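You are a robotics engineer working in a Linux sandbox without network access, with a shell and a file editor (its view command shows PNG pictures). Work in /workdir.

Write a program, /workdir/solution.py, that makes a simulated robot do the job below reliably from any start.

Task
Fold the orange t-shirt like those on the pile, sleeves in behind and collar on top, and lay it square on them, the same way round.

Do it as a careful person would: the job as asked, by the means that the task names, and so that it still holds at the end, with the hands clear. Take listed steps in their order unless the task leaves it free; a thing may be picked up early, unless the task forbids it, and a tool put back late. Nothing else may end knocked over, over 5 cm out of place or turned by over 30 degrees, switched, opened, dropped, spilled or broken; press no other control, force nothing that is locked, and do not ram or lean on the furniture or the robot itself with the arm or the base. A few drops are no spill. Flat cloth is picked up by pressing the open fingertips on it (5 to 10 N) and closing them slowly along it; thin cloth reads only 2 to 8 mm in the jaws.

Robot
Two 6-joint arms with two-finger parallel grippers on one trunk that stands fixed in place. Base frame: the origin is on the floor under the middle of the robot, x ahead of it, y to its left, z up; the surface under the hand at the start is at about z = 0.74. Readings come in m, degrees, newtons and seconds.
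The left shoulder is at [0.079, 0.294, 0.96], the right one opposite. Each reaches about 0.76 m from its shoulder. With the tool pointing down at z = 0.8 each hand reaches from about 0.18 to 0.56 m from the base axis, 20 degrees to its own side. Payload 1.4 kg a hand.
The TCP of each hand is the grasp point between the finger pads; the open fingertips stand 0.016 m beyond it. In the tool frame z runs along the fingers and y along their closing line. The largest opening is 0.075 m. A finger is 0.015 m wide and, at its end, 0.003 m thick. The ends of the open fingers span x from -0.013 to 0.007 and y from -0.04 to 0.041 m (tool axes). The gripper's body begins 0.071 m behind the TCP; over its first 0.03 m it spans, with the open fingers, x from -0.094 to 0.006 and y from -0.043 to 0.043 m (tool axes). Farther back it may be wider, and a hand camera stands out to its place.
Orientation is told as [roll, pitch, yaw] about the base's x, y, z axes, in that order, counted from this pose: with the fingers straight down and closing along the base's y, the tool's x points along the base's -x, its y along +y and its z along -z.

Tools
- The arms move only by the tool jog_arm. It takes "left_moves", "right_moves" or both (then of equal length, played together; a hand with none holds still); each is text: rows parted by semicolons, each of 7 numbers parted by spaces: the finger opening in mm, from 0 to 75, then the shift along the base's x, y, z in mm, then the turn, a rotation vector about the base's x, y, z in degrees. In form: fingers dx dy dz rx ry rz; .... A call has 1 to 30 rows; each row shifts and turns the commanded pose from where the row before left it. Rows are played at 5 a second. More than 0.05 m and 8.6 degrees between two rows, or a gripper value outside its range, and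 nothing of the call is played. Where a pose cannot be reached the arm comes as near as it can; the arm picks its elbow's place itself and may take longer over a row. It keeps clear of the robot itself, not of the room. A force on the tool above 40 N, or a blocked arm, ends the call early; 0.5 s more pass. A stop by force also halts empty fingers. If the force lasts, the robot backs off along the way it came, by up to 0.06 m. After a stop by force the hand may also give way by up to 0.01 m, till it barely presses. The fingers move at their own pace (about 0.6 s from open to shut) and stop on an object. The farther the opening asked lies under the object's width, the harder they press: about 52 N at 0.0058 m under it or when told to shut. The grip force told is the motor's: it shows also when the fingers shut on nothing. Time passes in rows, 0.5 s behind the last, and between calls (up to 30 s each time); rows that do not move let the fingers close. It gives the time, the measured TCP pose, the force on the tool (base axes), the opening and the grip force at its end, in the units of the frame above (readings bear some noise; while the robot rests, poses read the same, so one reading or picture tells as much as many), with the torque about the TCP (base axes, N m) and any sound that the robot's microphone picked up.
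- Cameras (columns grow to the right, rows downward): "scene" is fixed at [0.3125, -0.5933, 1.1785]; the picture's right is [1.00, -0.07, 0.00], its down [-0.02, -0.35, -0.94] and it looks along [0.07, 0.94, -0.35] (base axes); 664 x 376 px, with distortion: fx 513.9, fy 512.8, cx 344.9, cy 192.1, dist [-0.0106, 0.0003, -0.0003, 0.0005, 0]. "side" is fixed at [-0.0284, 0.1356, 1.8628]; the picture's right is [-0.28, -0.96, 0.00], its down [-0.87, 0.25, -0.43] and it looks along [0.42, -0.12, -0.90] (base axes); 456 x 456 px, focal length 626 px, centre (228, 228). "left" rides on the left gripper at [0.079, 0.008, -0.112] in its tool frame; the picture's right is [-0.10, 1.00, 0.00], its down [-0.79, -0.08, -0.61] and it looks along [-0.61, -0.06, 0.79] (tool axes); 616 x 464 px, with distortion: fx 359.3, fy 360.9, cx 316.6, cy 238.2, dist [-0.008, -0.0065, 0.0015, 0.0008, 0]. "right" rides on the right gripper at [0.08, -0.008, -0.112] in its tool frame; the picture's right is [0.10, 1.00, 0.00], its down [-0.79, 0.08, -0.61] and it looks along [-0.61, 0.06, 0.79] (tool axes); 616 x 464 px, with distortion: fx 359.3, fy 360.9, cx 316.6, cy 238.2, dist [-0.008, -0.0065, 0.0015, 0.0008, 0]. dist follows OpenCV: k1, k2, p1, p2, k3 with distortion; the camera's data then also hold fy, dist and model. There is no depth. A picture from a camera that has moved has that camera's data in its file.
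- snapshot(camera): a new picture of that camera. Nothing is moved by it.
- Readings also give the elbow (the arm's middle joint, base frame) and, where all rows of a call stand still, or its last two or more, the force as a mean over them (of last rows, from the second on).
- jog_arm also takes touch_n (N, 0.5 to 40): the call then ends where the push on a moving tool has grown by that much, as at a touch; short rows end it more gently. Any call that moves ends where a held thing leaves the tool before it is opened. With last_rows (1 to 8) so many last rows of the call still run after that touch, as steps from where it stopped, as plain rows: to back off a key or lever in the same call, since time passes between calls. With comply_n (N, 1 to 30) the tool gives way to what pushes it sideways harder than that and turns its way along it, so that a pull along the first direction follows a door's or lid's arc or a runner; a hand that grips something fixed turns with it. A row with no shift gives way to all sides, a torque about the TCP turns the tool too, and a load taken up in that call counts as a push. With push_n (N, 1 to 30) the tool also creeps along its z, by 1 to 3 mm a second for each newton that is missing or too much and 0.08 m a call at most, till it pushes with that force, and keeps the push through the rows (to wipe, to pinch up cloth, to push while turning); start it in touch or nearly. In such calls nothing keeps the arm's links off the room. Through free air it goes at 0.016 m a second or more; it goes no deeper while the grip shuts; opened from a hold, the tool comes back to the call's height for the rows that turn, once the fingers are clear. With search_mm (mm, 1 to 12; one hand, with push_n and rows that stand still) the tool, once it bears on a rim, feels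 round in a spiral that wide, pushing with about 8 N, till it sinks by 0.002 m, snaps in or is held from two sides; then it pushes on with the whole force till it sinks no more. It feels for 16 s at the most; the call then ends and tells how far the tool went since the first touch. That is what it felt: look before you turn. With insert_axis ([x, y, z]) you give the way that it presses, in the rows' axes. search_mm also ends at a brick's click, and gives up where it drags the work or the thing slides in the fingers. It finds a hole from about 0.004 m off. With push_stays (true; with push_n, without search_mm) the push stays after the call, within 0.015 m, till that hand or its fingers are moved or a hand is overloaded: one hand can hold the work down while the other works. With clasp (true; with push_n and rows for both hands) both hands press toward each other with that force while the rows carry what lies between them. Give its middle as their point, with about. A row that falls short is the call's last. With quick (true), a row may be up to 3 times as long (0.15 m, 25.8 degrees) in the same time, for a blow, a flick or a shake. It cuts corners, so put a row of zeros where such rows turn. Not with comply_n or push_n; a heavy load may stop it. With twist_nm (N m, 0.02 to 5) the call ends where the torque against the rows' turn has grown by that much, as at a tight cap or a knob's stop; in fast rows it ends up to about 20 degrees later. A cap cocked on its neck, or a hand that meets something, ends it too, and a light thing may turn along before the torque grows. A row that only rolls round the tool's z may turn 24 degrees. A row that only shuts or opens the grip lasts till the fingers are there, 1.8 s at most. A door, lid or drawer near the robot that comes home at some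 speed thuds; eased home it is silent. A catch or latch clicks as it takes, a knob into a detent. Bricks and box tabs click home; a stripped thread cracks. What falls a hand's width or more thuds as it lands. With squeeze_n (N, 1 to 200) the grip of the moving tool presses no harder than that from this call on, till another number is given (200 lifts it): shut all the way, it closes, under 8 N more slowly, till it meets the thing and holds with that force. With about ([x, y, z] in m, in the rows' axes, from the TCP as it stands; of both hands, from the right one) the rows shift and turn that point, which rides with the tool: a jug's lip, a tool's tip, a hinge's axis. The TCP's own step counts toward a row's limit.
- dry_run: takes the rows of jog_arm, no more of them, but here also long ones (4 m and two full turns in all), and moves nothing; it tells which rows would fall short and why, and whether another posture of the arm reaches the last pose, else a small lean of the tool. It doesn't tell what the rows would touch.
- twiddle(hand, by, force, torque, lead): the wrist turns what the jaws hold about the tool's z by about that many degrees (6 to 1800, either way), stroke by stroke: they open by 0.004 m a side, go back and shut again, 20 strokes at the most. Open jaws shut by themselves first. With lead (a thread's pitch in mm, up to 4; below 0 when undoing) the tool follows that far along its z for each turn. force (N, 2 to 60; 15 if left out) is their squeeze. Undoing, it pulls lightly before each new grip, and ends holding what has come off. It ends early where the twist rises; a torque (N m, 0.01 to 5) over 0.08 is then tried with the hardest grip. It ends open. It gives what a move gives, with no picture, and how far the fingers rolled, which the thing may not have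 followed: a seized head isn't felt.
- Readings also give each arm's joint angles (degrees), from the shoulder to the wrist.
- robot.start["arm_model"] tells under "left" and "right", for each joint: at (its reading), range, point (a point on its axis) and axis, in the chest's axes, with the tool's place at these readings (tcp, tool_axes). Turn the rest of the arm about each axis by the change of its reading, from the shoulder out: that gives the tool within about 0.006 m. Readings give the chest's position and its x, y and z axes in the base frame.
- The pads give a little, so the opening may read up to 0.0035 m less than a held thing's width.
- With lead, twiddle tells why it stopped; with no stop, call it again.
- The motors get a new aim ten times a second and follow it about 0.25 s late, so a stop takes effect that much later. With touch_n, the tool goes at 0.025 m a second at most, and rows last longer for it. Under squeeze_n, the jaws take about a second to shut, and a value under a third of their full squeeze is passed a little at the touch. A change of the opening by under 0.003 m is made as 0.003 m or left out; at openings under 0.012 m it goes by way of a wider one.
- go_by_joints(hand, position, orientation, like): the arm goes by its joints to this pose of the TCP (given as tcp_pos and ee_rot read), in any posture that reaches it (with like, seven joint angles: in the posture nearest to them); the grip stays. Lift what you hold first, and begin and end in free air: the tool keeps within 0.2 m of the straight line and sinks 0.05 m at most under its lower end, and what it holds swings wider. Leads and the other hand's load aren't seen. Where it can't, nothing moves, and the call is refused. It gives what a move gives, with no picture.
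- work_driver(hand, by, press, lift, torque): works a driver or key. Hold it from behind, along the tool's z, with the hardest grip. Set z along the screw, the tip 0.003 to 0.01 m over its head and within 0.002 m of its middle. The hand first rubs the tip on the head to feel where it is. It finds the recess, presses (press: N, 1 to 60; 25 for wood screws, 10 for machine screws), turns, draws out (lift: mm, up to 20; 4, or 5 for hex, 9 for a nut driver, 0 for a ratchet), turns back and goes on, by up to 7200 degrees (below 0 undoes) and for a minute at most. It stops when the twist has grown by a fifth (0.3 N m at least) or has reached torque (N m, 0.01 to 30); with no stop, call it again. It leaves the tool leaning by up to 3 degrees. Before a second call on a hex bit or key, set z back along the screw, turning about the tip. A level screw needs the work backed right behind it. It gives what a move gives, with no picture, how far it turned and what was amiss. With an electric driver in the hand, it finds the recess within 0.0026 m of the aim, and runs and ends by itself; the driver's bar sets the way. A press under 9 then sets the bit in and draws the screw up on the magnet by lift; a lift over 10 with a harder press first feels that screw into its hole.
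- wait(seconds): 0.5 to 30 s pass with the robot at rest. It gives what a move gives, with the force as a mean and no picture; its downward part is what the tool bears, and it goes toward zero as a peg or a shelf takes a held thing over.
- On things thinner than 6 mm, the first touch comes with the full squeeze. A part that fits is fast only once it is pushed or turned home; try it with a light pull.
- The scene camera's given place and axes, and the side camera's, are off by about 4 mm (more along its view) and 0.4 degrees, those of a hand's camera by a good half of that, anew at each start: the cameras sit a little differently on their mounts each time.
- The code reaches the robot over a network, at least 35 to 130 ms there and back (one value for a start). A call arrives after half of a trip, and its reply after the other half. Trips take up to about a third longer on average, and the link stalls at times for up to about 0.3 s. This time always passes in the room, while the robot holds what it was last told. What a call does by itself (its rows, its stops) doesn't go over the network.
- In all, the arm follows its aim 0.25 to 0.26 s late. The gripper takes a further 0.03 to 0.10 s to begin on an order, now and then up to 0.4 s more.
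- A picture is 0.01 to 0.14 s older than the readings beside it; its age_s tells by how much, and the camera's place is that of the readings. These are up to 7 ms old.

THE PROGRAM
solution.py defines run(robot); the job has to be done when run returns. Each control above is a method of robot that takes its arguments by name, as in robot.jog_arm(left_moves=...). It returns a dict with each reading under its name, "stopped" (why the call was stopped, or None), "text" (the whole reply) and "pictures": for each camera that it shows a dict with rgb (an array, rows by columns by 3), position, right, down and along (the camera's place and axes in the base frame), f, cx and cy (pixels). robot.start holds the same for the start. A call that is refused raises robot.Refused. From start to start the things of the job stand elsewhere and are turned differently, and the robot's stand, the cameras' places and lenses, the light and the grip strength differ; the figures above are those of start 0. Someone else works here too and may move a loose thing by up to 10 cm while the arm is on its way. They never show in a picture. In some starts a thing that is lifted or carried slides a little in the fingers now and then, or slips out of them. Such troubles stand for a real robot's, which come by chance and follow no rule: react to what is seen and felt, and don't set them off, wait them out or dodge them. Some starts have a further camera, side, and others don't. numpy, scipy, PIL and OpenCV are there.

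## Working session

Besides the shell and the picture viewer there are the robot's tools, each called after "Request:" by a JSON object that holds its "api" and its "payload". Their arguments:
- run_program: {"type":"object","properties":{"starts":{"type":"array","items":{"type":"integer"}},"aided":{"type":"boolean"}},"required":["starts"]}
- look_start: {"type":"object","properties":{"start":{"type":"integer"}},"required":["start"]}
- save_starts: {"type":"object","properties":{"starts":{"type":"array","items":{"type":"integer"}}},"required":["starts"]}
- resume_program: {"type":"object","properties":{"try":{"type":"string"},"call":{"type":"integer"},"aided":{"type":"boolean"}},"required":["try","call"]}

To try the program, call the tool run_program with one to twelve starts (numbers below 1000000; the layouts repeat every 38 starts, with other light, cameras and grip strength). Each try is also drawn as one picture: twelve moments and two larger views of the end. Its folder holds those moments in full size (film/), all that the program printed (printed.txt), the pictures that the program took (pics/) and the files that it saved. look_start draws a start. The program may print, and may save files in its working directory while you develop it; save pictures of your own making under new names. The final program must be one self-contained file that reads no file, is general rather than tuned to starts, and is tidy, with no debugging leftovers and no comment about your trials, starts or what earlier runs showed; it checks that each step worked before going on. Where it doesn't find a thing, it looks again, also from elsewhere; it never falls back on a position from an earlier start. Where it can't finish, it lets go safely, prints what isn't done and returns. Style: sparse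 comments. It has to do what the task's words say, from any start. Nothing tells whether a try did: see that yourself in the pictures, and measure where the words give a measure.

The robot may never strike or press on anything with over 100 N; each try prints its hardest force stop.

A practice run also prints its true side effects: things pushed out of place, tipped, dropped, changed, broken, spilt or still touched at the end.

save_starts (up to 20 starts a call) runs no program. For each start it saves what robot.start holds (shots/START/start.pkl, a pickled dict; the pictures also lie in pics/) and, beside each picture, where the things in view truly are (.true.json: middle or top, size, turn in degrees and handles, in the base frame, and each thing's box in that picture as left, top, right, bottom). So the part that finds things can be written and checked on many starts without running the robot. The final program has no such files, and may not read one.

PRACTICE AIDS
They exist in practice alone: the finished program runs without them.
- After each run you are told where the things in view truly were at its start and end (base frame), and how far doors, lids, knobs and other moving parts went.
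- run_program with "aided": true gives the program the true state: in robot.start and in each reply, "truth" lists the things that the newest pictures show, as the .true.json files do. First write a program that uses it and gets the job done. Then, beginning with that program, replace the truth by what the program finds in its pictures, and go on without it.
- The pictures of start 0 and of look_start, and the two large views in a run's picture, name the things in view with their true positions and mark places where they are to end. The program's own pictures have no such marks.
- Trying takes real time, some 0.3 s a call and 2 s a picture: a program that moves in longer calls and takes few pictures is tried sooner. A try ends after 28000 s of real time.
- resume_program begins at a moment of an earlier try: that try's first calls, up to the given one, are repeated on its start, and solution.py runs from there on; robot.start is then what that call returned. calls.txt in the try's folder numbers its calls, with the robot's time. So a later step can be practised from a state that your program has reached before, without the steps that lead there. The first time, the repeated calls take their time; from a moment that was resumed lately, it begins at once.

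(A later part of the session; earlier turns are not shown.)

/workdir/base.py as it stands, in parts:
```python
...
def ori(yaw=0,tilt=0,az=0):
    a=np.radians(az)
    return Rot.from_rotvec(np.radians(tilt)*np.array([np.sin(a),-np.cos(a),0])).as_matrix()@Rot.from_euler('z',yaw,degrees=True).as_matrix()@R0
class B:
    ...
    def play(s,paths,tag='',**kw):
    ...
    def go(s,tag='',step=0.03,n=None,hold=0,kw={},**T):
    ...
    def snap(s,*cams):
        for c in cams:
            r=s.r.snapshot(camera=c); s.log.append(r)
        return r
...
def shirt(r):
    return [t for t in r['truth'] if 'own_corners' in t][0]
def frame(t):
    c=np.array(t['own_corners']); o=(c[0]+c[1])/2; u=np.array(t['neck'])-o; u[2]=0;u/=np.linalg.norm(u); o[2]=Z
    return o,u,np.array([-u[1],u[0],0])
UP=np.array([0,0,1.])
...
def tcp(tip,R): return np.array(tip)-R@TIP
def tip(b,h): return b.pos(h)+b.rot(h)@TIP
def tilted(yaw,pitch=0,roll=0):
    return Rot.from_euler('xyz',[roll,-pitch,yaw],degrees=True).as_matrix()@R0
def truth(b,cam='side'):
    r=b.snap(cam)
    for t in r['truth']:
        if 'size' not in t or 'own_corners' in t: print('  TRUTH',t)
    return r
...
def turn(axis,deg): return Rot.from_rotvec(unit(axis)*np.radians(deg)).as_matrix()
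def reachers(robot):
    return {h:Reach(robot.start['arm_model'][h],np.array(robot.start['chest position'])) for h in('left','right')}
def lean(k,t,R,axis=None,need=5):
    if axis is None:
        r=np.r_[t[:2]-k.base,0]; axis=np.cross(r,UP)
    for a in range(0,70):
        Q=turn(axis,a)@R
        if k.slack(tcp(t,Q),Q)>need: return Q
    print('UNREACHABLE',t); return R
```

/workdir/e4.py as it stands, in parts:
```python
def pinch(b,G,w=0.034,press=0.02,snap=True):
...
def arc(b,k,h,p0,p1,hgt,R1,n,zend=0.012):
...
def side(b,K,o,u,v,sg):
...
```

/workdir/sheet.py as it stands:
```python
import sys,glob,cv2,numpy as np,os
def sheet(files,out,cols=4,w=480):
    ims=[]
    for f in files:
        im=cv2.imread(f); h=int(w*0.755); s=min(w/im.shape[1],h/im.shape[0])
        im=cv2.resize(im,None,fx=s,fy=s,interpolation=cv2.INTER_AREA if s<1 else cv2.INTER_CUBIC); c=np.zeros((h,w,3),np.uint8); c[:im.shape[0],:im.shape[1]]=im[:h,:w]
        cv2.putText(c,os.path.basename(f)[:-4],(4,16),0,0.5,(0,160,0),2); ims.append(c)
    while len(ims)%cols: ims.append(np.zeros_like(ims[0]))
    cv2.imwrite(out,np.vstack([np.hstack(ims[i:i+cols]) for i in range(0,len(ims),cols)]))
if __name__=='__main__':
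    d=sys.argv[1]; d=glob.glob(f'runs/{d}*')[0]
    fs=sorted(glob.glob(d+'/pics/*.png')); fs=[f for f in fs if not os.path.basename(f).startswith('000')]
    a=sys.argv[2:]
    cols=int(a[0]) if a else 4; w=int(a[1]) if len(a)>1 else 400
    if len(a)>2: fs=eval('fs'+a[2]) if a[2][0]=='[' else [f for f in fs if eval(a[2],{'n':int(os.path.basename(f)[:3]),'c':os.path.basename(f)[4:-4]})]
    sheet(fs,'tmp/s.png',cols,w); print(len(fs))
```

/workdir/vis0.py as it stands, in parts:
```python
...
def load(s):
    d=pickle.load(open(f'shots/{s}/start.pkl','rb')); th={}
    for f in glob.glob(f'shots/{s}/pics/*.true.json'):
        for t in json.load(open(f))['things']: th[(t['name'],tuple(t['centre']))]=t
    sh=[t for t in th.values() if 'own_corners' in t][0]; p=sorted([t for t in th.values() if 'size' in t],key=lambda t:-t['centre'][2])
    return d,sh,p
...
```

View /workdir/tmp/s.png

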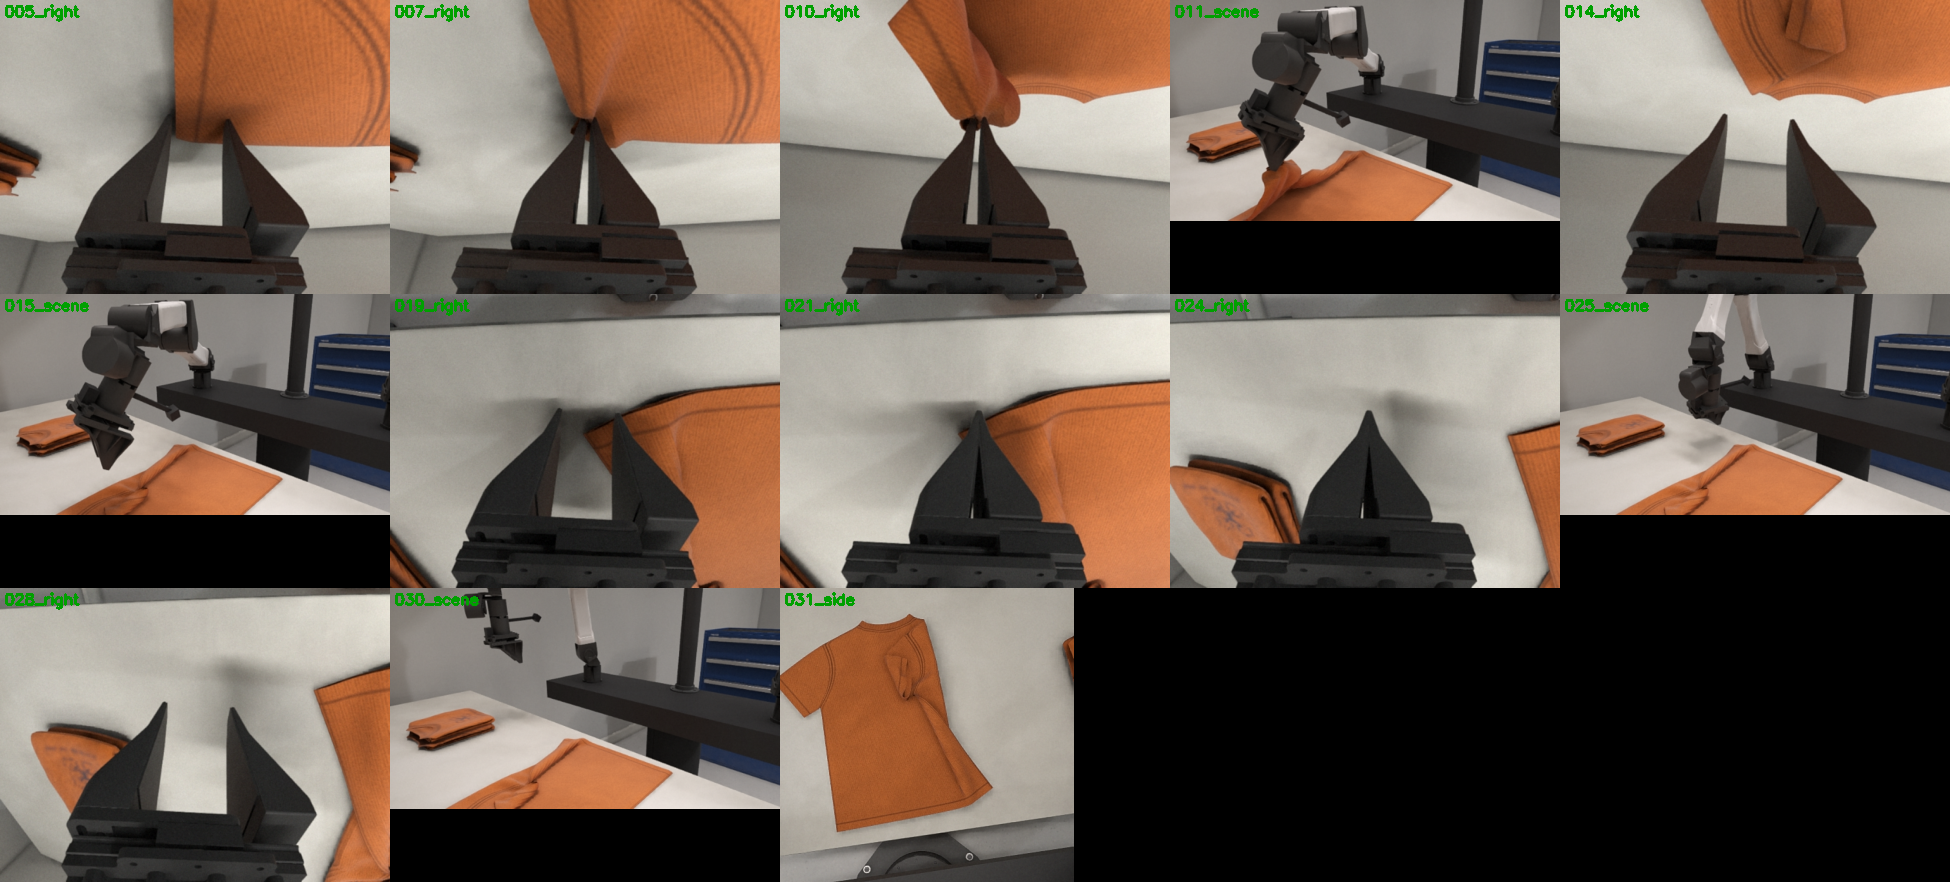

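Request:
{"api": "run_program", "payload": {"starts": [12], "aided": true}}

```text
start 12: the program crashed; ended at 5 s after 2 calls; force stops 0; side effects: none; picture: runs/009_start12/film.png
truly, at the start (base frame, m): orange t-shirt middle [0.483, -0.022, 0.742], its own corners (two of the hem, then the upper outer ends) [[0.258, -0.197, 0.742], [0.245, 0.135, 0.742], [0.588, 0.235, 0.743], [0.606, -0.269, 0.741]], the middle of its top edge [0.686, -0.014, 0.742], 100% lying open; folded orange t-shirt middle [0.491, -0.496, 0.771], turned -88.0 degrees; folded orange t-shirt middle [0.501, -0.49, 0.75], turned -90.0 degrees
truly, at the end (base frame, m): orange t-shirt middle [0.483, -0.022, 0.742], its own corners (two of the hem, then the upper outer ends) [[0.258, -0.197, 0.742], [0.245, 0.135, 0.742], [0.588, 0.235, 0.743], [0.606, -0.269, 0.741]], the middle of its top edge [0.686, -0.014, 0.742], 100% lying open; folded orange t-shirt middle [0.501, -0.49, 0.75], turned -90.0 degrees; folded orange t-shirt middle [0.491, -0.496, 0.771], turned -88.0 degrees
pre t=2.0 right cmd [ 0.5708 -0.2597  0.8152] got [0.5733, -0.2519, 0.8183] rot [1.9, -11.4, -28.0] F [-7.4, -0.3, -1.1] w 0.075 gf 0.0 
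above t=4.7 right cmd [ 0.5773 -0.2484  0.7852] got [0.5775, -0.2498, 0.7981] rot [1.0, -10.5, -29.3] F [-7.0, -1.0, 1.1] w 0.034 gf 0.1 
above t=4.7 left cmd [ 0.273  -0.1818  0.7844] got [0.2711, -0.1512, 0.8054] rot [-1.1, -14.6, -26.3] F [-3.9, 7.1, -0.2] w 0.0343 gf 0.0 
['left hand out of reach, approached as far as the arm canrow 9 (row 9: the arm would meet the other arm; short by 0.032 m and 3.0 degrees)', 'right hand out of reach, approached as far as the arm canrow 9 (row 9: the arm would meet the other arm; short by 0.004 m and 0.0 degrees)']
Traceback (most recent call last):
  File "solution.py", line 147, in run
    side(b,K,o,u,v,-1)
    ~~~~^^^^^^^^^^^^^^
  File "solution.py", line 132, in side
    C=pinch(b,G)
  File "solution.py", line 104, in pinch
    b.go('above',hold=2,step=0.04,**{h:(tcp(C[h]+UP*0.03,G[h][2]),G[h][2],w*1000) for h in G})
    ~~~~^^^^^^^^^^^^^^^^^^^^^^^^^^^^^^^^^^^^^^^^^^^^^^^^^^^^^^^^^^^^^^^^^^^^^^^^^^^^^^^^^^^^^^
  File "solution.py", line 46, in go
    return s.play(paths,tag,**kw)
           ~~~~~~^^^^^^^^^^^^^^^^
  File "solution.py", line 34, in play
    if bad: print(bad); raise RuntimeError(bad)
                        ^^^^^^^^^^^^^^^^^^^^^^^
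RuntimeError: ['left hand out of reach, approached as far as the arm canrow 9 (row 9: the arm would meet the other arm; short by 0.032 m and 3.0 degrees)', 'right hand out of reach, approached as far as the arm canrow 9 (row 9: the arm would meet the other arm; short by 0.004 m and 0.0 degrees)']
```

```bash
cd /workdir; rm tmp/s.png; python3 sheet.py $(ls runs | tail -1) 6 330
```

```text
Traceback (most recent call last):
  File "/workdir/sheet.py", line 16, in <module>
    sheet(fs,'tmp/s.png',cols,w); print(len(fs))
    ~~~~~^^^^^^^^^^^^^^^^^^^^^^^
  File "/workdir/sheet.py", line 9, in sheet
    cv2.imwrite(out,np.vstack([np.hstack(ims[i:i+cols]) for i in range(0,len(ims),cols)]))
                    ~~~~~~~~~^^^^^^^^^^^^^^^^^^^^^^^^^^^^^^^^^^^^^^^^^^^^^^^^^^^^^^^^^^^^
    return _nx.concatenate(arrs, 0, dtype=dtype, casting=casting)
           ~~~~~~~~~~~~~~~^^^^^^^^^^^^^^^^^^^^^^^^^^^^^^^^^^^^^^^
ValueError: need at least one array to concatenate
```

View /workdir/tmp/s.png

```text
The path /workdir/tmp/s.png does not exist. Please provide a valid path.
```

```bash
cd /workdir; python3 - <<'E'
s=open('e4.py').read()
s=s[:s.index('def run')]
s+='''
def single(b,K,o,u,v,sg,what):
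    yaw=np.degrees(np.arctan2(u[1],u[0]))
    h='right' if sg<0 else 'left'
    c=np.array(shirt(b.last)['own_corners']); c[:,2]=Z
    if what=='sleeve':
        out=-0.535*u+0.845*sg*v; R=tilted(yaw+sg*32)
        e=c[3 if sg<0 else 2]-0.03*(0.845*u+0.535*sg*v)
        end=o+0.32*u+sg*v*(0.18-0.225+0.01)
    else:
        out=sg*v; R=tilted(yaw); e=c[0 if sg<0 else 1]+0.02*u
        end=o+0.02*u+sg*v*(0.18-0.142+0.01)
    G={h:(e,out,lean(K[h],e+UP*0.03,R,-R[:,1],8))}
    C=pinch(b,G,snap=False)
    d=np.linalg.norm(end-C[h])/2
    b.play({h:arc(b,K[h],h,C[h],end,0.7*d,tilted(yaw,0,sg*(25 if what=='hem' else 0)),20 if what=='sleeve' else 12)},'arc')
    b.snap(h)
    b.go('open',n=2,hold=1,**{h:(None,None,40)})
    b.go('up',**{h:(b.p[h]+UP*0.05+np.r_[K[h].base-b.p[h][:2],0]*0.12,)})
    b.go('park',step=0.045,**{h:([0.3,sg*0.33,0.92],ori(0))})
    truth(b)
def run(robot):
    b=B(robot); K=reachers(robot)
    o,u,v=frame(shirt(robot.start))
    if o[1]>0.1:
        side(b,K,o,u,v,-1)
        for w in('sleeve','hem'): single(b,K,o,u,v,1,w)
    else:
        b.go('park',step=0.045,left=([0.28,0.33,0.92],ori(0)))
        for sg in(-1,1):
            for w in(('sleeve','hem') if o[1]<-0.02 else ('hem','sleeve')): single(b,K,o,u,v,sg,w)
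    b.snap('scene')
'''
open('e5.py','w').write(s)
E
cat base.py e5.py > solution.py
```

```text
(no output)
```

Request:
{"api": "run_program", "payload": {"starts": [16,12,5], "aided": true}}

```text
start 16: the program crashed; ended at 5 s after 3 calls; force stops 0; side effects: none; picture: runs/010_start16/film.png
truly, at the start (base frame, m): orange t-shirt middle [0.466, 0.088, 0.742], its own corners (two of the hem, then the upper outer ends) [[0.206, -0.03, 0.742], [0.271, 0.297, 0.742], [0.628, 0.313, 0.743], [0.529, -0.182, 0.743]], the middle of its top edge [0.665, 0.048, 0.742], 100% lying open; folded orange t-shirt middle [0.415, -0.417, 0.771], turned -88.0 degrees; folded orange t-shirt middle [0.425, -0.412, 0.75], turned -90.0 degrees
truly, at the end (base frame, m): orange t-shirt middle [0.466, 0.088, 0.742], its own corners (two of the hem, then the upper outer ends) [[0.206, -0.03, 0.742], [0.271, 0.297, 0.742], [0.628, 0.313, 0.743], [0.529, -0.182, 0.743]], the middle of its top edge [0.665, 0.048, 0.742], 100% lying open; folded orange t-shirt middle [0.425, -0.412, 0.75], turned -90.0 degrees; folded orange t-shirt middle [0.415, -0.417, 0.771], turned -88.0 degrees
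pre t=1.8 right cmd [ 0.4972 -0.1656  0.816 ] got [0.491, -0.1679, 0.8193] rot [-0.5, -0.3, -41.0] F [-5.6, -0.7, -0.6] w 0.075 gf 0.1 
above t=4.3 right cmd [ 0.5062 -0.1562  0.786 ] got [0.5022, -0.162, 0.7912] rot [-0.6, -0.2, -42.9] F [-7.9, -2.4, -0.6] w 0.0341 gf 0.1 
above t=4.3 left cmd [ 0.2243 -0.0185  0.7847] got [0.2214, -0.0152, 0.7881] rot [-0.5, -14.6, -43.0] F [-2.0, 1.5, 2.8] w 0.0341 gf 0.1 
down t=5.1 right cmd [ 0.5102 -0.1502  0.736 ] got [0.5032, -0.161, 0.7827] rot [-0.6, -0.2, -42.9] F [-6.2, -2.5, 1.0] w 0.0341 gf 0.0 
down t=5.1 left cmd [ 0.2274 -0.0217  0.7347] got [0.2213, -0.0157, 0.7851] rot [-0.4, -14.5, -43.0] F [-0.9, 2.7, 1.5] w 0.0341 gf 0.1 
["left hand out of reach, approached as far as the arm canrow 1 (row 1: the arm would meet the robot's body; short by 0.006 m and 0.0 degrees)"]
Traceback (most recent call last):
  File "solution.py", line 169, in run
    side(b,K,o,u,v,-1)
    ~~~~^^^^^^^^^^^^^^
  File "solution.py", line 132, in side
    C=pinch(b,G)
  File "solution.py", line 107, in pinch
    b.go('down',step=0.012,hold=1,**{h:(tcp(C[h]-UP*press,G[h][2]),) for h in G})
    ~~~~^^^^^^^^^^^^^^^^^^^^^^^^^^^^^^^^^^^^^^^^^^^^^^^^^^^^^^^^^^^^^^^^^^^^^^^^^
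  File "solution.py", line 46, in go
    return s.play(paths,tag,**kw)
           ~~~~~~^^^^^^^^^^^^^^^^
  File "solution.py", line 34, in play
    if bad: print(bad); raise RuntimeError(bad)
                        ^^^^^^^^^^^^^^^^^^^^^^^
RuntimeError: ["left hand out of reach, approached as far as the arm canrow 1 (row 1: the arm would meet the robot's body; short by 0.006 m and 0.0 degrees)"]

start 12: the program ran to its end; ended at 68 s after 38 calls; force stops 0; side effects: none; picture: runs/010_start12/film.png
truly, at the start (base frame, m): orange t-shirt middle [0.483, -0.022, 0.742], its own corners (two of the hem, then the upper outer ends) [[0.258, -0.197, 0.742], [0.245, 0.135, 0.742], [0.588, 0.235, 0.743], [0.606, -0.269, 0.741]], the middle of its top edge [0.686, -0.014, 0.742], 100% lying open; folded orange t-shirt middle [0.491, -0.496, 0.771], turned -88.0 degrees; folded orange t-shirt middle [0.501, -0.49, 0.75], turned -90.0 degrees
truly, at the end (base frame, m): orange t-shirt middle [0.469, -0.017, 0.749], its own corners (two of the hem, then the upper outer ends) [[0.258, -0.089, 0.748], [0.246, 0.024, 0.748], [0.526, -0.068, 0.758], [0.558, -0.016, 0.758]], the middle of its top edge [0.675, -0.02, 0.742], 47% lying open; folded orange t-shirt middle [0.491, -0.496, 0.771], turned -88.0 degrees; folded orange t-shirt middle [0.501, -0.49, 0.75], turned -90.0 degrees
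.785 ] got [0.5794, 0.1901, 0.7952] rot [-1.6, -12.7, 34.0] F [-7.4, 2.2, 0.6] w 0.034 gf 0.1 
down t=39.2 left cmd [0.5652 0.1897 0.735 ] got [0.5689, 0.1911, 0.7585] rot [-0.9, -12.1, 34.2] F [2.6, 0.4, 6.7] w 0.034 gf 0.0 
close t=41.3 left cmd [0.571  0.1813 0.735 ] got [0.5781, 0.184, 0.7577] rot [-1.4, -13.3, 34.3] F [-10.6, 4.1, 5.3] w 0.004 gf 6.3 
arc t=46.6 left cmd [ 0.5629 -0.049   0.7643] got [0.5653, -0.0454, 0.776] rot [-20.3, -25.5, 8.0] F [-1.9, 1.3, 1.7] w 0.0039 gf 4.9 
open t=48.4 left cmd [ 0.5629 -0.049   0.7643] got [0.568, -0.0478, 0.7775] rot [-21.0, -26.2, 8.2] F [1.5, -0.4, 1.3] w 0.0398 gf 0.0 
up t=49.6 left cmd [ 0.5026 -0.0071  0.8143] got [0.4994, -0.0034, 0.8032] rot [-18.9, -23.9, 7.2] F [4.7, -2.9, -0.4] w 0.0399 gf 0.0 
park t=52.2 left cmd [0.3  0.33 0.92] got [0.3119, 0.3261, 0.9178] rot [-0.8, -1.6, 1.8] F [3.7, 0.9, 1.4] w 0.0399 gf 0.0 
  TRUTH {'name': 'orange t-shirt', 'centre': [0.471, -0.013, 0.748], 'corners': [[0.251, 0.079, 0.744], [0.257, -0.111, 0.744], [0.692, -0.075, 0.744], [0.676, 0.049, 0.747]], 'top_z': 0.775, 'own_corners': [[0.259, -0.08, 0.748], [0.251, 0.059, 0.747], [0.526, -0.068, 0.758], [0.558, -0.016, 0.758]], 'lies_open': 0.49, 'neck': [0.676, -0.022, 0.742]}
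above t=55.0 left cmd [0.2685 0.0467 0.786 ] got [0.2644, 0.0513, 0.7878] rot [0.0, 1.0, 1.6] F [-2.4, 3.4, 1.0] w 0.0339 gf 0.0 
down t=56.9 left cmd [0.2729 0.0421 0.736 ] got [0.2661, 0.0483, 0.7595] rot [0.9, 1.9, 1.7] F [-3.8, 4.6, 15.9] w 0.034 gf 1.1 
close t=59.0 left cmd [0.2733 0.0319 0.736 ] got [0.2658, 0.0463, 0.7593] rot [1.9, 2.7, 1.7] F [-1.7, 6.7, 15.5] w 0.005 gf 9.6 
arc t=62.6 left cmd [0.2669 0.0109 0.7665] got [0.2692, 0.0094, 0.7712] rot [23.3, 0.2, 2.2] F [-3.9, 5.9, 1.2] w 0.0018 gf 51.7 
open t=64.4 left cmd [0.2669 0.0109 0.7665] got [0.2682, 0.0112, 0.7721] rot [23.8, 0.2, 2.3] F [-3.0, 5.6, 1.4] w 0.0398 gf 0.0 
up t=65.7 left cmd [0.242  0.0456 0.8165] got [0.2453, 0.0414, 0.8118] rot [24.4, 0.5, 2.2] F [2.8, -2.3, -0.8] w 0.0398 gf 0.0 
park t=67.7 left cmd [0.3  0.33 0.92] got [0.2997, 0.3333, 0.9156] rot [1.9, -0.3, 3.2] F [0.0, 0.9, -1.5] w 0.0398 gf 0.0 
  TRUTH {'name': 'orange t-shirt', 'centre': [0.469, -0.017, 0.749], 'corners': [[0.244, 0.048, 0.743], [0.258, -0.119, 0.744], [0.692, -0.073, 0.744], [0.675, 0.051, 0.747]], 'top_z': 0.774, 'own_corners': [[0.258, -0.089, 0.748], [0.246, 0.024, 0.748], [0.526, -0.068, 0.758], [0.558, -0.016, 0.758]], 'lies_open': 0.47, 'neck': [0.675, -0.02, 0.742]}

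start 5: the program crashed; ended at 5 s after 3 calls; force stops 0; side effects: crew tee is still touched; picture: runs/010_start5/film.png
truly, at the start (base frame, m): orange t-shirt middle [0.481, -0.034, 0.742], its own corners (two of the hem, then the upper outer ends) [[0.234, -0.175, 0.742], [0.268, 0.156, 0.742], [0.621, 0.206, 0.743], [0.569, -0.296, 0.743]], the middle of its top edge [0.683, -0.054, 0.742], 100% lying open; folded orange t-shirt middle [0.47, -0.453, 0.771], turned -89.0 degrees; folded orange t-shirt middle [0.48, -0.449, 0.75], turned -92.0 degrees
truly, at the end (base frame, m): orange t-shirt middle [0.481, -0.034, 0.742], its own corners (two of the hem, then the upper outer ends) [[0.236, -0.174, 0.741], [0.268, 0.156, 0.742], [0.621, 0.206, 0.743], [0.569, -0.296, 0.743]], the middle of its top edge [0.683, -0.054, 0.742], 100% lying open; folded orange t-shirt middle [0.48, -0.449, 0.75], turned -92.0 degrees; folded orange t-shirt middle [0.47, -0.453, 0.771], turned -89.0 degrees
park t=1.8 left cmd [0.28 0.33 0.92] got [0.279, 0.3287, 0.9203] rot [0.9, 1.4, 2.4] F [3.3, 0.5, 1.6] w 0.0749 gf 0.1 
above t=3.7 right cmd [ 0.2522 -0.1638  0.786 ] got [0.253, -0.1641, 0.7902] rot [0.7, 0.1, -5.5] F [1.8, -0.7, 2.0] w 0.034 gf 0.0 
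down t=5.1 right cmd [ 0.2515 -0.1637  0.736 ] got [0.2526, -0.1632, 0.7588] rot [0.5, 0.4, -5.6] F [-0.7, -1.5, 2.6] w 0.034 gf 0.1 
["right hand out of reach, approached as far as the arm canrow 4 (row 4: the arm would meet the robot's body; short by 0.007 m and 0.0 degrees)"]
Traceback (most recent call last):
  File "solution.py", line 174, in run
    for w in(('sleeve','hem') if o[1]<-0.02 else ('hem','sleeve')): single(b,K,o,u,v,sg,w)
                                                                    ~~~~~~^^^^^^^^^^^^^^^^
  File "solution.py", line 157, in single
    C=pinch(b,G,snap=False)
  File "solution.py", line 107, in pinch
    b.go('down',step=0.012,hold=1,**{h:(tcp(C[h]-UP*press,G[h][2]),) for h in G})
    ~~~~^^^^^^^^^^^^^^^^^^^^^^^^^^^^^^^^^^^^^^^^^^^^^^^^^^^^^^^^^^^^^^^^^^^^^^^^^
  File "solution.py", line 46, in go
    return s.play(paths,tag,**kw)
           ~~~~~~^^^^^^^^^^^^^^^^
  File "solution.py", line 34, in play
    if bad: print(bad); raise RuntimeError(bad)
                        ^^^^^^^^^^^^^^^^^^^^^^^
RuntimeError: ["right hand out of reach, approached as far as the arm canrow 4 (row 4: the arm would meet the robot's body; short by 0.007 m and 0.0 degrees)"]
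```

```bash
cd /workdir; ls runs; cat > sheets.py <<'E'
import sys,glob,os
from sheet import sheet
a=sys.argv[1:]
ds=sorted(glob.glob('runs/*'))[-int(a[0]):] if len(a[0])<3 else [glob.glob(f'runs/{x}*')[0] for x in a[0].split(',')]
fs=[]
for d in ds:
    f=sorted(glob.glob(d+'/pics/*.png')); f=[x for x in f if not os.path.basename(x).startswith('000')]
    if len(a)>3: f=eval('f'+a[3]) if a[3][0]=='[' else [x for x in f if eval(a[3],{'n':int(os.path.basename(x)[:3]),'c':os.path.basename(x)[4:-4]})]
    print(d,len(f)); fs+=f
if os.path.exists('tmp/s.png'): os.remove('tmp/s.png')
sheet(fs,'tmp/s.png',int(a[1]),int(a[2]))
E
python3 sheets.py 3 7 280
```

```text
002_start1
005_start8
006_start12
007_start12
008_start17
009_start12
010_start12
010_start16
010_start5
runs/010_start12 9
runs/010_start16 0
runs/010_start5 0
```

View /workdir/tmp/s.png

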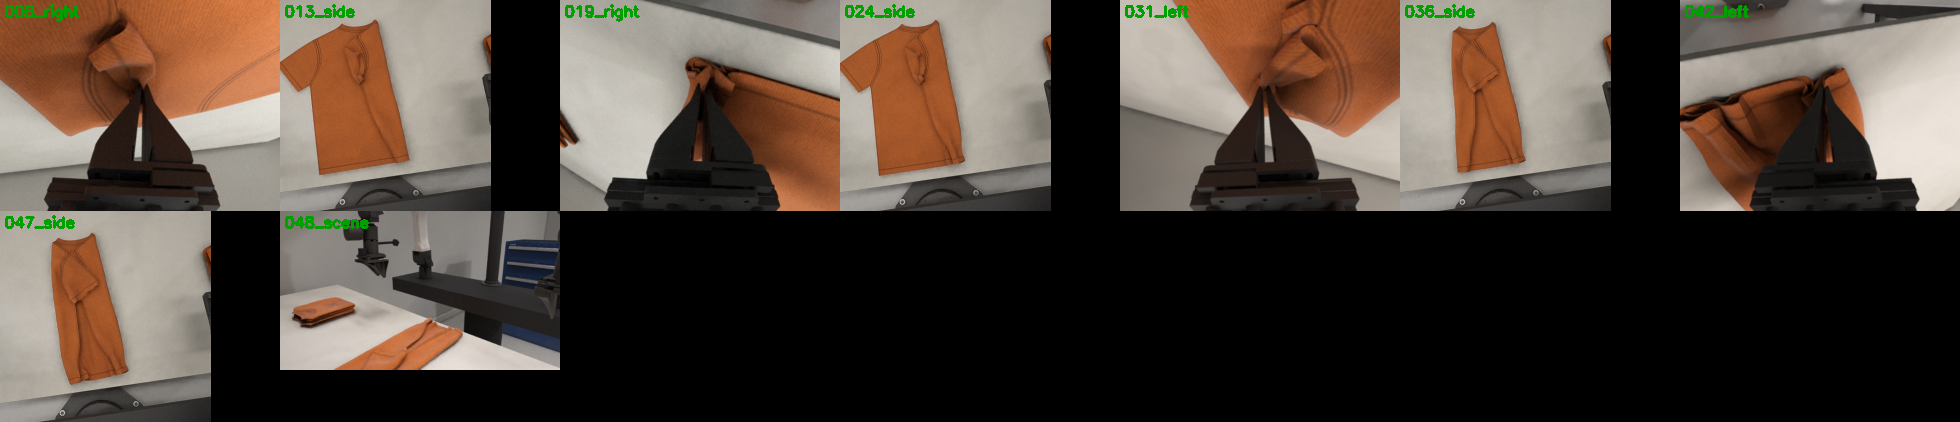

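```bash
cd /workdir; python3 - <<'E'
import cv2,numpy as np
d='runs/010_start12/pics/'
ims=[cv2.resize(cv2.imread(d+f'{n:03d}_side.png')[20:400,0:330],None,fx=1.45,fy=1.45,interpolation=cv2.INTER_CUBIC) for n in(13,24,36,47)]
cv2.imwrite('tmp/s.png',np.hstack(ims))
E
grep TRUTH runs/010_start12/printed.txt | head -2; grep -v TRUTH runs/010_start12/printed.txt | head -16
```

```text
  TRUTH {'name': 'orange t-shirt', 'centre': [0.482, 0.007, 0.745], 'corners': [[0.251, 0.133, 0.742], [0.256, -0.121, 0.753], [0.698, -0.083, 0.744], [0.598, 0.222, 0.742]], 'top_z': 0.774, 'own_corners': [[0.262, -0.104, 0.747], [0.251, 0.133, 0.742], [0.598, 0.222, 0.742], [0.587, -0.025, 0.765]], 'lies_open': 0.75, 'neck': [0.683, -0.031, 0.742]}
  TRUTH {'name': 'orange t-shirt', 'centre': [0.479, 0.008, 0.745], 'corners': [[0.25, 0.134, 0.742], [0.257, -0.109, 0.743], [0.697, -0.086, 0.744], [0.595, 0.221, 0.742]], 'top_z': 0.774, 'own_corners': [[0.258, -0.078, 0.748], [0.25, 0.134, 0.742], [0.595, 0.221, 0.742], [0.585, -0.026, 0.765]], 'lies_open': 0.75, 'neck': [0.682, -0.032, 0.742]}
park t=1.6 left cmd [0.28 0.33 0.92] got [0.2796, 0.3261, 0.9203] rot [-0.3, 1.3, 2.6] F [4.3, 1.5, 0.8] w 0.075 gf 0.0 
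above t=4.5 right cmd [ 0.5811 -0.2396  0.785 ] got [0.5819, -0.2337, 0.7933] rot [1.0, -12.2, -28.8] F [-9.5, -1.6, -0.2] w 0.0343 gf 0.0 
down t=6.3 right cmd [ 0.5801 -0.2458  0.735 ] got [0.5832, -0.2374, 0.7586] rot [1.1, -12.3, -29.2] F [-0.4, 1.1, 6.6] w 0.0343 gf 0.1 
close t=8.3 right cmd [ 0.5852 -0.237   0.735 ] got [0.5898, -0.2345, 0.7588] rot [1.6, -12.9, -29.2] F [-11.3, -1.8, 5.5] w 0.005 gf 6.6 
arc t=13.6 right cmd [0.561  0.0127 0.7651] got [0.562, 0.0049, 0.7704] rot [13.2, -22.9, -1.9] F [-8.7, -5.2, 0.8] w 0.0029 gf 51.4 
open t=15.2 right cmd [0.561  0.0127 0.7651] got [0.563, 0.0069, 0.7716] rot [13.6, -23.3, -1.3] F [-8.6, -5.2, 1.1] w 0.0398 gf 0.1 
up t=16.4 right cmd [ 0.5008 -0.0248  0.8151] got [0.5013, -0.0288, 0.8053] rot [12.6, -21.8, -0.7] F [4.5, 2.4, 0.0] w 0.0398 gf 0.1 
park t=18.9 right cmd [ 0.3  -0.33  0.92] got [0.3146, -0.3254, 0.9198] rot [0.6, -1.6, -1.8] F [3.7, -0.5, 0.6] w 0.0398 gf 0.0 
above t=21.4 right cmd [ 0.2785 -0.0903  0.786 ] got [0.2743, -0.0933, 0.7902] rot [0.1, 1.0, 2.8] F [-2.9, -2.1, 1.2] w 0.0338 gf 0.1 
down t=23.3 right cmd [ 0.2829 -0.0874  0.736 ] got [0.2788, -0.0893, 0.7602] rot [-0.1, 1.3, 2.6] F [-3.6, -2.9, 16.7] w 0.0338 gf 0.2 
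close t=25.8 right cmd [ 0.2825 -0.0772  0.736 ] got [0.2782, -0.0933, 0.7602] rot [-2.7, 1.8, 3.0] F [-1.4, -6.5, 17.6] w 0.0073 gf 9.0 
arc t=29.5 right cmd [ 0.2701 -0.0715  0.7665] got [0.2716, -0.0683, 0.7694] rot [-23.0, -0.2, 2.2] F [-3.1, -4.4, 1.4] w 0.0037 gf 51.1 
open t=31.3 right cmd [ 0.2701 -0.0715  0.7665] got [0.2703, -0.0713, 0.7705] rot [-24.1, 0.1, 2.0] F [-2.4, -4.3, 1.9] w 0.0396 gf 0.0 
up t=32.5 right cmd [ 0.2449 -0.099   0.8165] got [0.2493, -0.0949, 0.8118] rot [-24.3, 0.2, 2.3] F [3.7, 2.9, -1.5] w 0.0398 gf 0.1 
park t=34.4 right cmd [ 0.3  -0.33  0.92] got [0.3003, -0.3302, 0.9115] rot [-2.0, -0.3, -3.0] F [-0.8, -1.6, -1.4] w 0.0398 gf 0.0 
above t=37.4 left cmd [0.5725 0.1897 0.785 ] got [0.5794, 0.1901, 0.7952] rot [-1.6, -12.7, 34.0] F [-7.4, 2.2, 0.6] w 0.034 gf 0.1 
```

View /workdir/tmp/s.png

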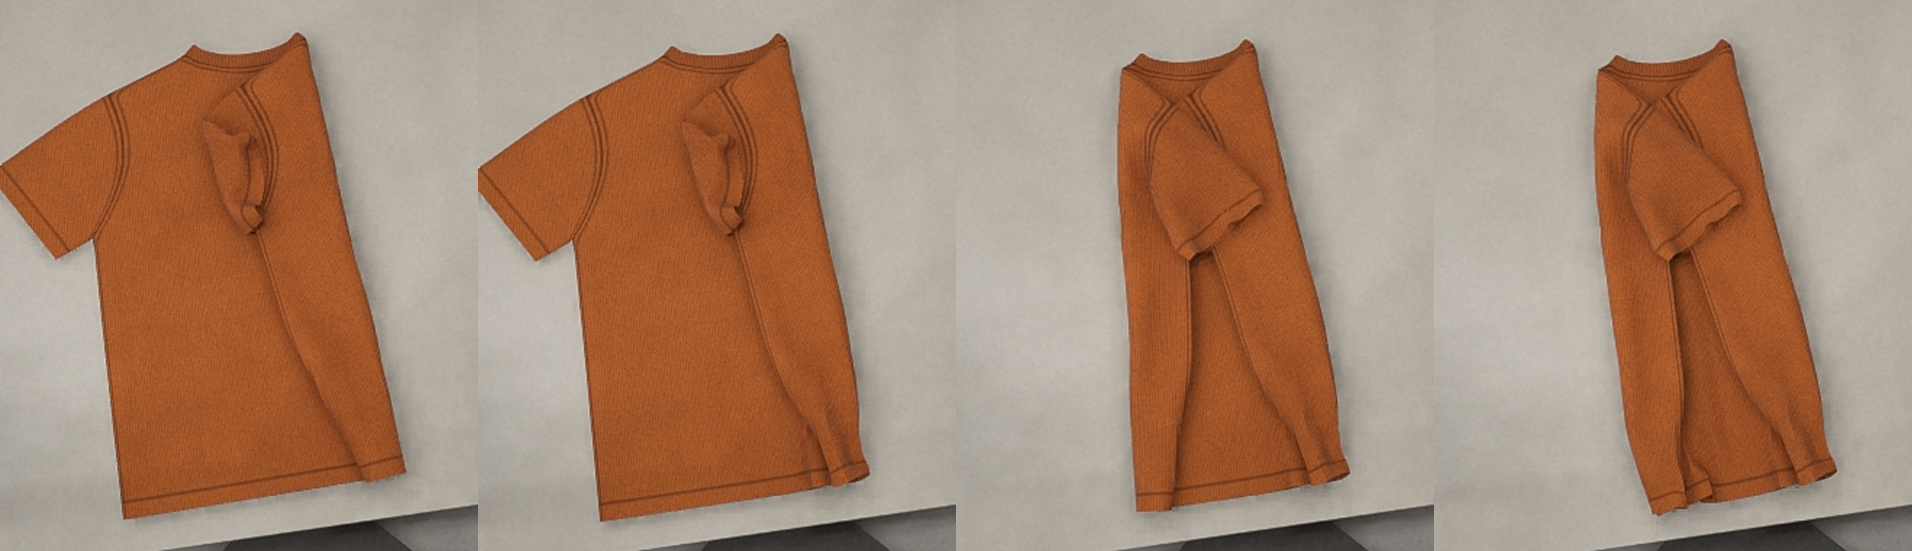

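Request:
{"api": "save_starts", "payload": {"starts": [50,88,126,164,202]}}

```text
shots/50: start.pkl, pics/000_scene.true.json, pics/000_right.true.json, pics/000_left.true.json, pics/000_side.true.json
shots/88: start.pkl, pics/000_scene.true.json, pics/000_right.true.json, pics/000_left.true.json, pics/000_side.true.json
shots/126: start.pkl, pics/000_scene.true.json, pics/000_right.true.json, pics/000_left.true.json, pics/000_side.true.json
shots/164: start.pkl, pics/000_scene.true.json, pics/000_right.true.json, pics/000_left.true.json, pics/000_side.true.json
shots/202: start.pkl, pics/000_scene.true.json, pics/000_right.true.json, pics/000_left.true.json, pics/000_side.true.json
```

```bash
cd /workdir; cat > keys.py <<'E'
import pickle,sys
print('KEYS=',{pickle.load(open(f'shots/{s}/start.pkl','rb'))['pictures']['scene']['f']:i for i,s in enumerate(sys.argv[1:])})
E
cat > e6.py <<'E'
def pinch(b,h,e,out,R,w=0.026,press=0.02,gap=0.004,snap=True):
    c=e+out*(gap-w/2); aim=c.copy()
    b.go('above',hold=2,step=0.04,**{h:(tcp(c+UP*0.02,R),R,w*1000)})
    d=aim-tip(b,h); d[2]=0; c=c+d*0.7
    b.go('down',step=0.012,hold=1,**{h:(tcp(c-UP*press,R),)})
    if snap: b.snap(h)
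    inner=tip(b,h)-out*w/2
    b.play({h:[(tcp(c-out*w*0.5*s-UP*press,R),R,g) for s,g in zip([.25,.5,1,1,1],[w*1000-5,w*1000-10,0,0,0])]},'close')
    inner[2]=Z
    return inner
def sleeve(b,K,o,u,v,sg,gu=0.31,apex=0.75,roll=25,extra=0.0,zend=0.025,du=0.0,w=0.026,vf=0.088):
    yaw=np.degrees(np.arctan2(u[1],u[0]))
    h='right' if sg<0 else 'left'; k=K[h]
    out=-0.535*u+0.845*sg*v; R=tilted(yaw+sg*32)
    e=o+gu*u+sg*v*(0.203+(gu-0.25)*0.633)
    R=lean(k,e+UP*0.03,R,-R[:,1],8)
    p0=pinch(b,h,e,out,R,w)
    d=(p0-o)@v*sg-vf
    p1=p0-sg*v*(2*d+extra)+u*du
    n=22; path=[(tcp(p0,R),R,0)]
    for s in np.arange(1,n+1)/n:
        p=p0+(p1-p0)*s+UP*(apex*d*(1.03-np.hypot(2*s-1,0.25))/0.78+zend*s)
        Rs=tilted(yaw+sg*32*(1-2*s),0,sg*roll*min(1,1.5*s))
        Rs=lean(k,p,Rs,turn(UP,yaw+sg*32*(1-2*s))@[0,-1,0])
        path.append((tcp(p,Rs),Rs,0))
    b.play({h:path+[path[-1]]},'arc')
    b.snap(h)
    b.go('open',n=1,**{h:(None,None,40)})
    t=p+UP*0.05; Rs=lean(k,t,Rs)
    b.go('up',**{h:(tcp(t,Rs),Rs)})
    b.go('park',step=0.045,**{h:([0.3,sg*0.33,0.92],ori(0))})
    truth(b)
def run(robot):
    b=B(robot); K=reachers(robot)
    V=[{},dict(gu=0.275),dict(apex=0.5),dict(roll=0)][KEYS[robot.start['pictures']['scene']['f']]]
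    print(V)
    o,u,v=frame(shirt(robot.start))
    b.go('park',step=0.045,left=([0.28,0.33,0.92],ori(0)))
    sleeve(b,K,o,u,v,-1,**V)
E
(cat base.py; python3 keys.py 12 50 88 126; cat e6.py) > solution.py; grep ^KEYS solution.py
```

```text
KEYS= {497.1: 0, 513.9: 3, 478.5: 2}
```

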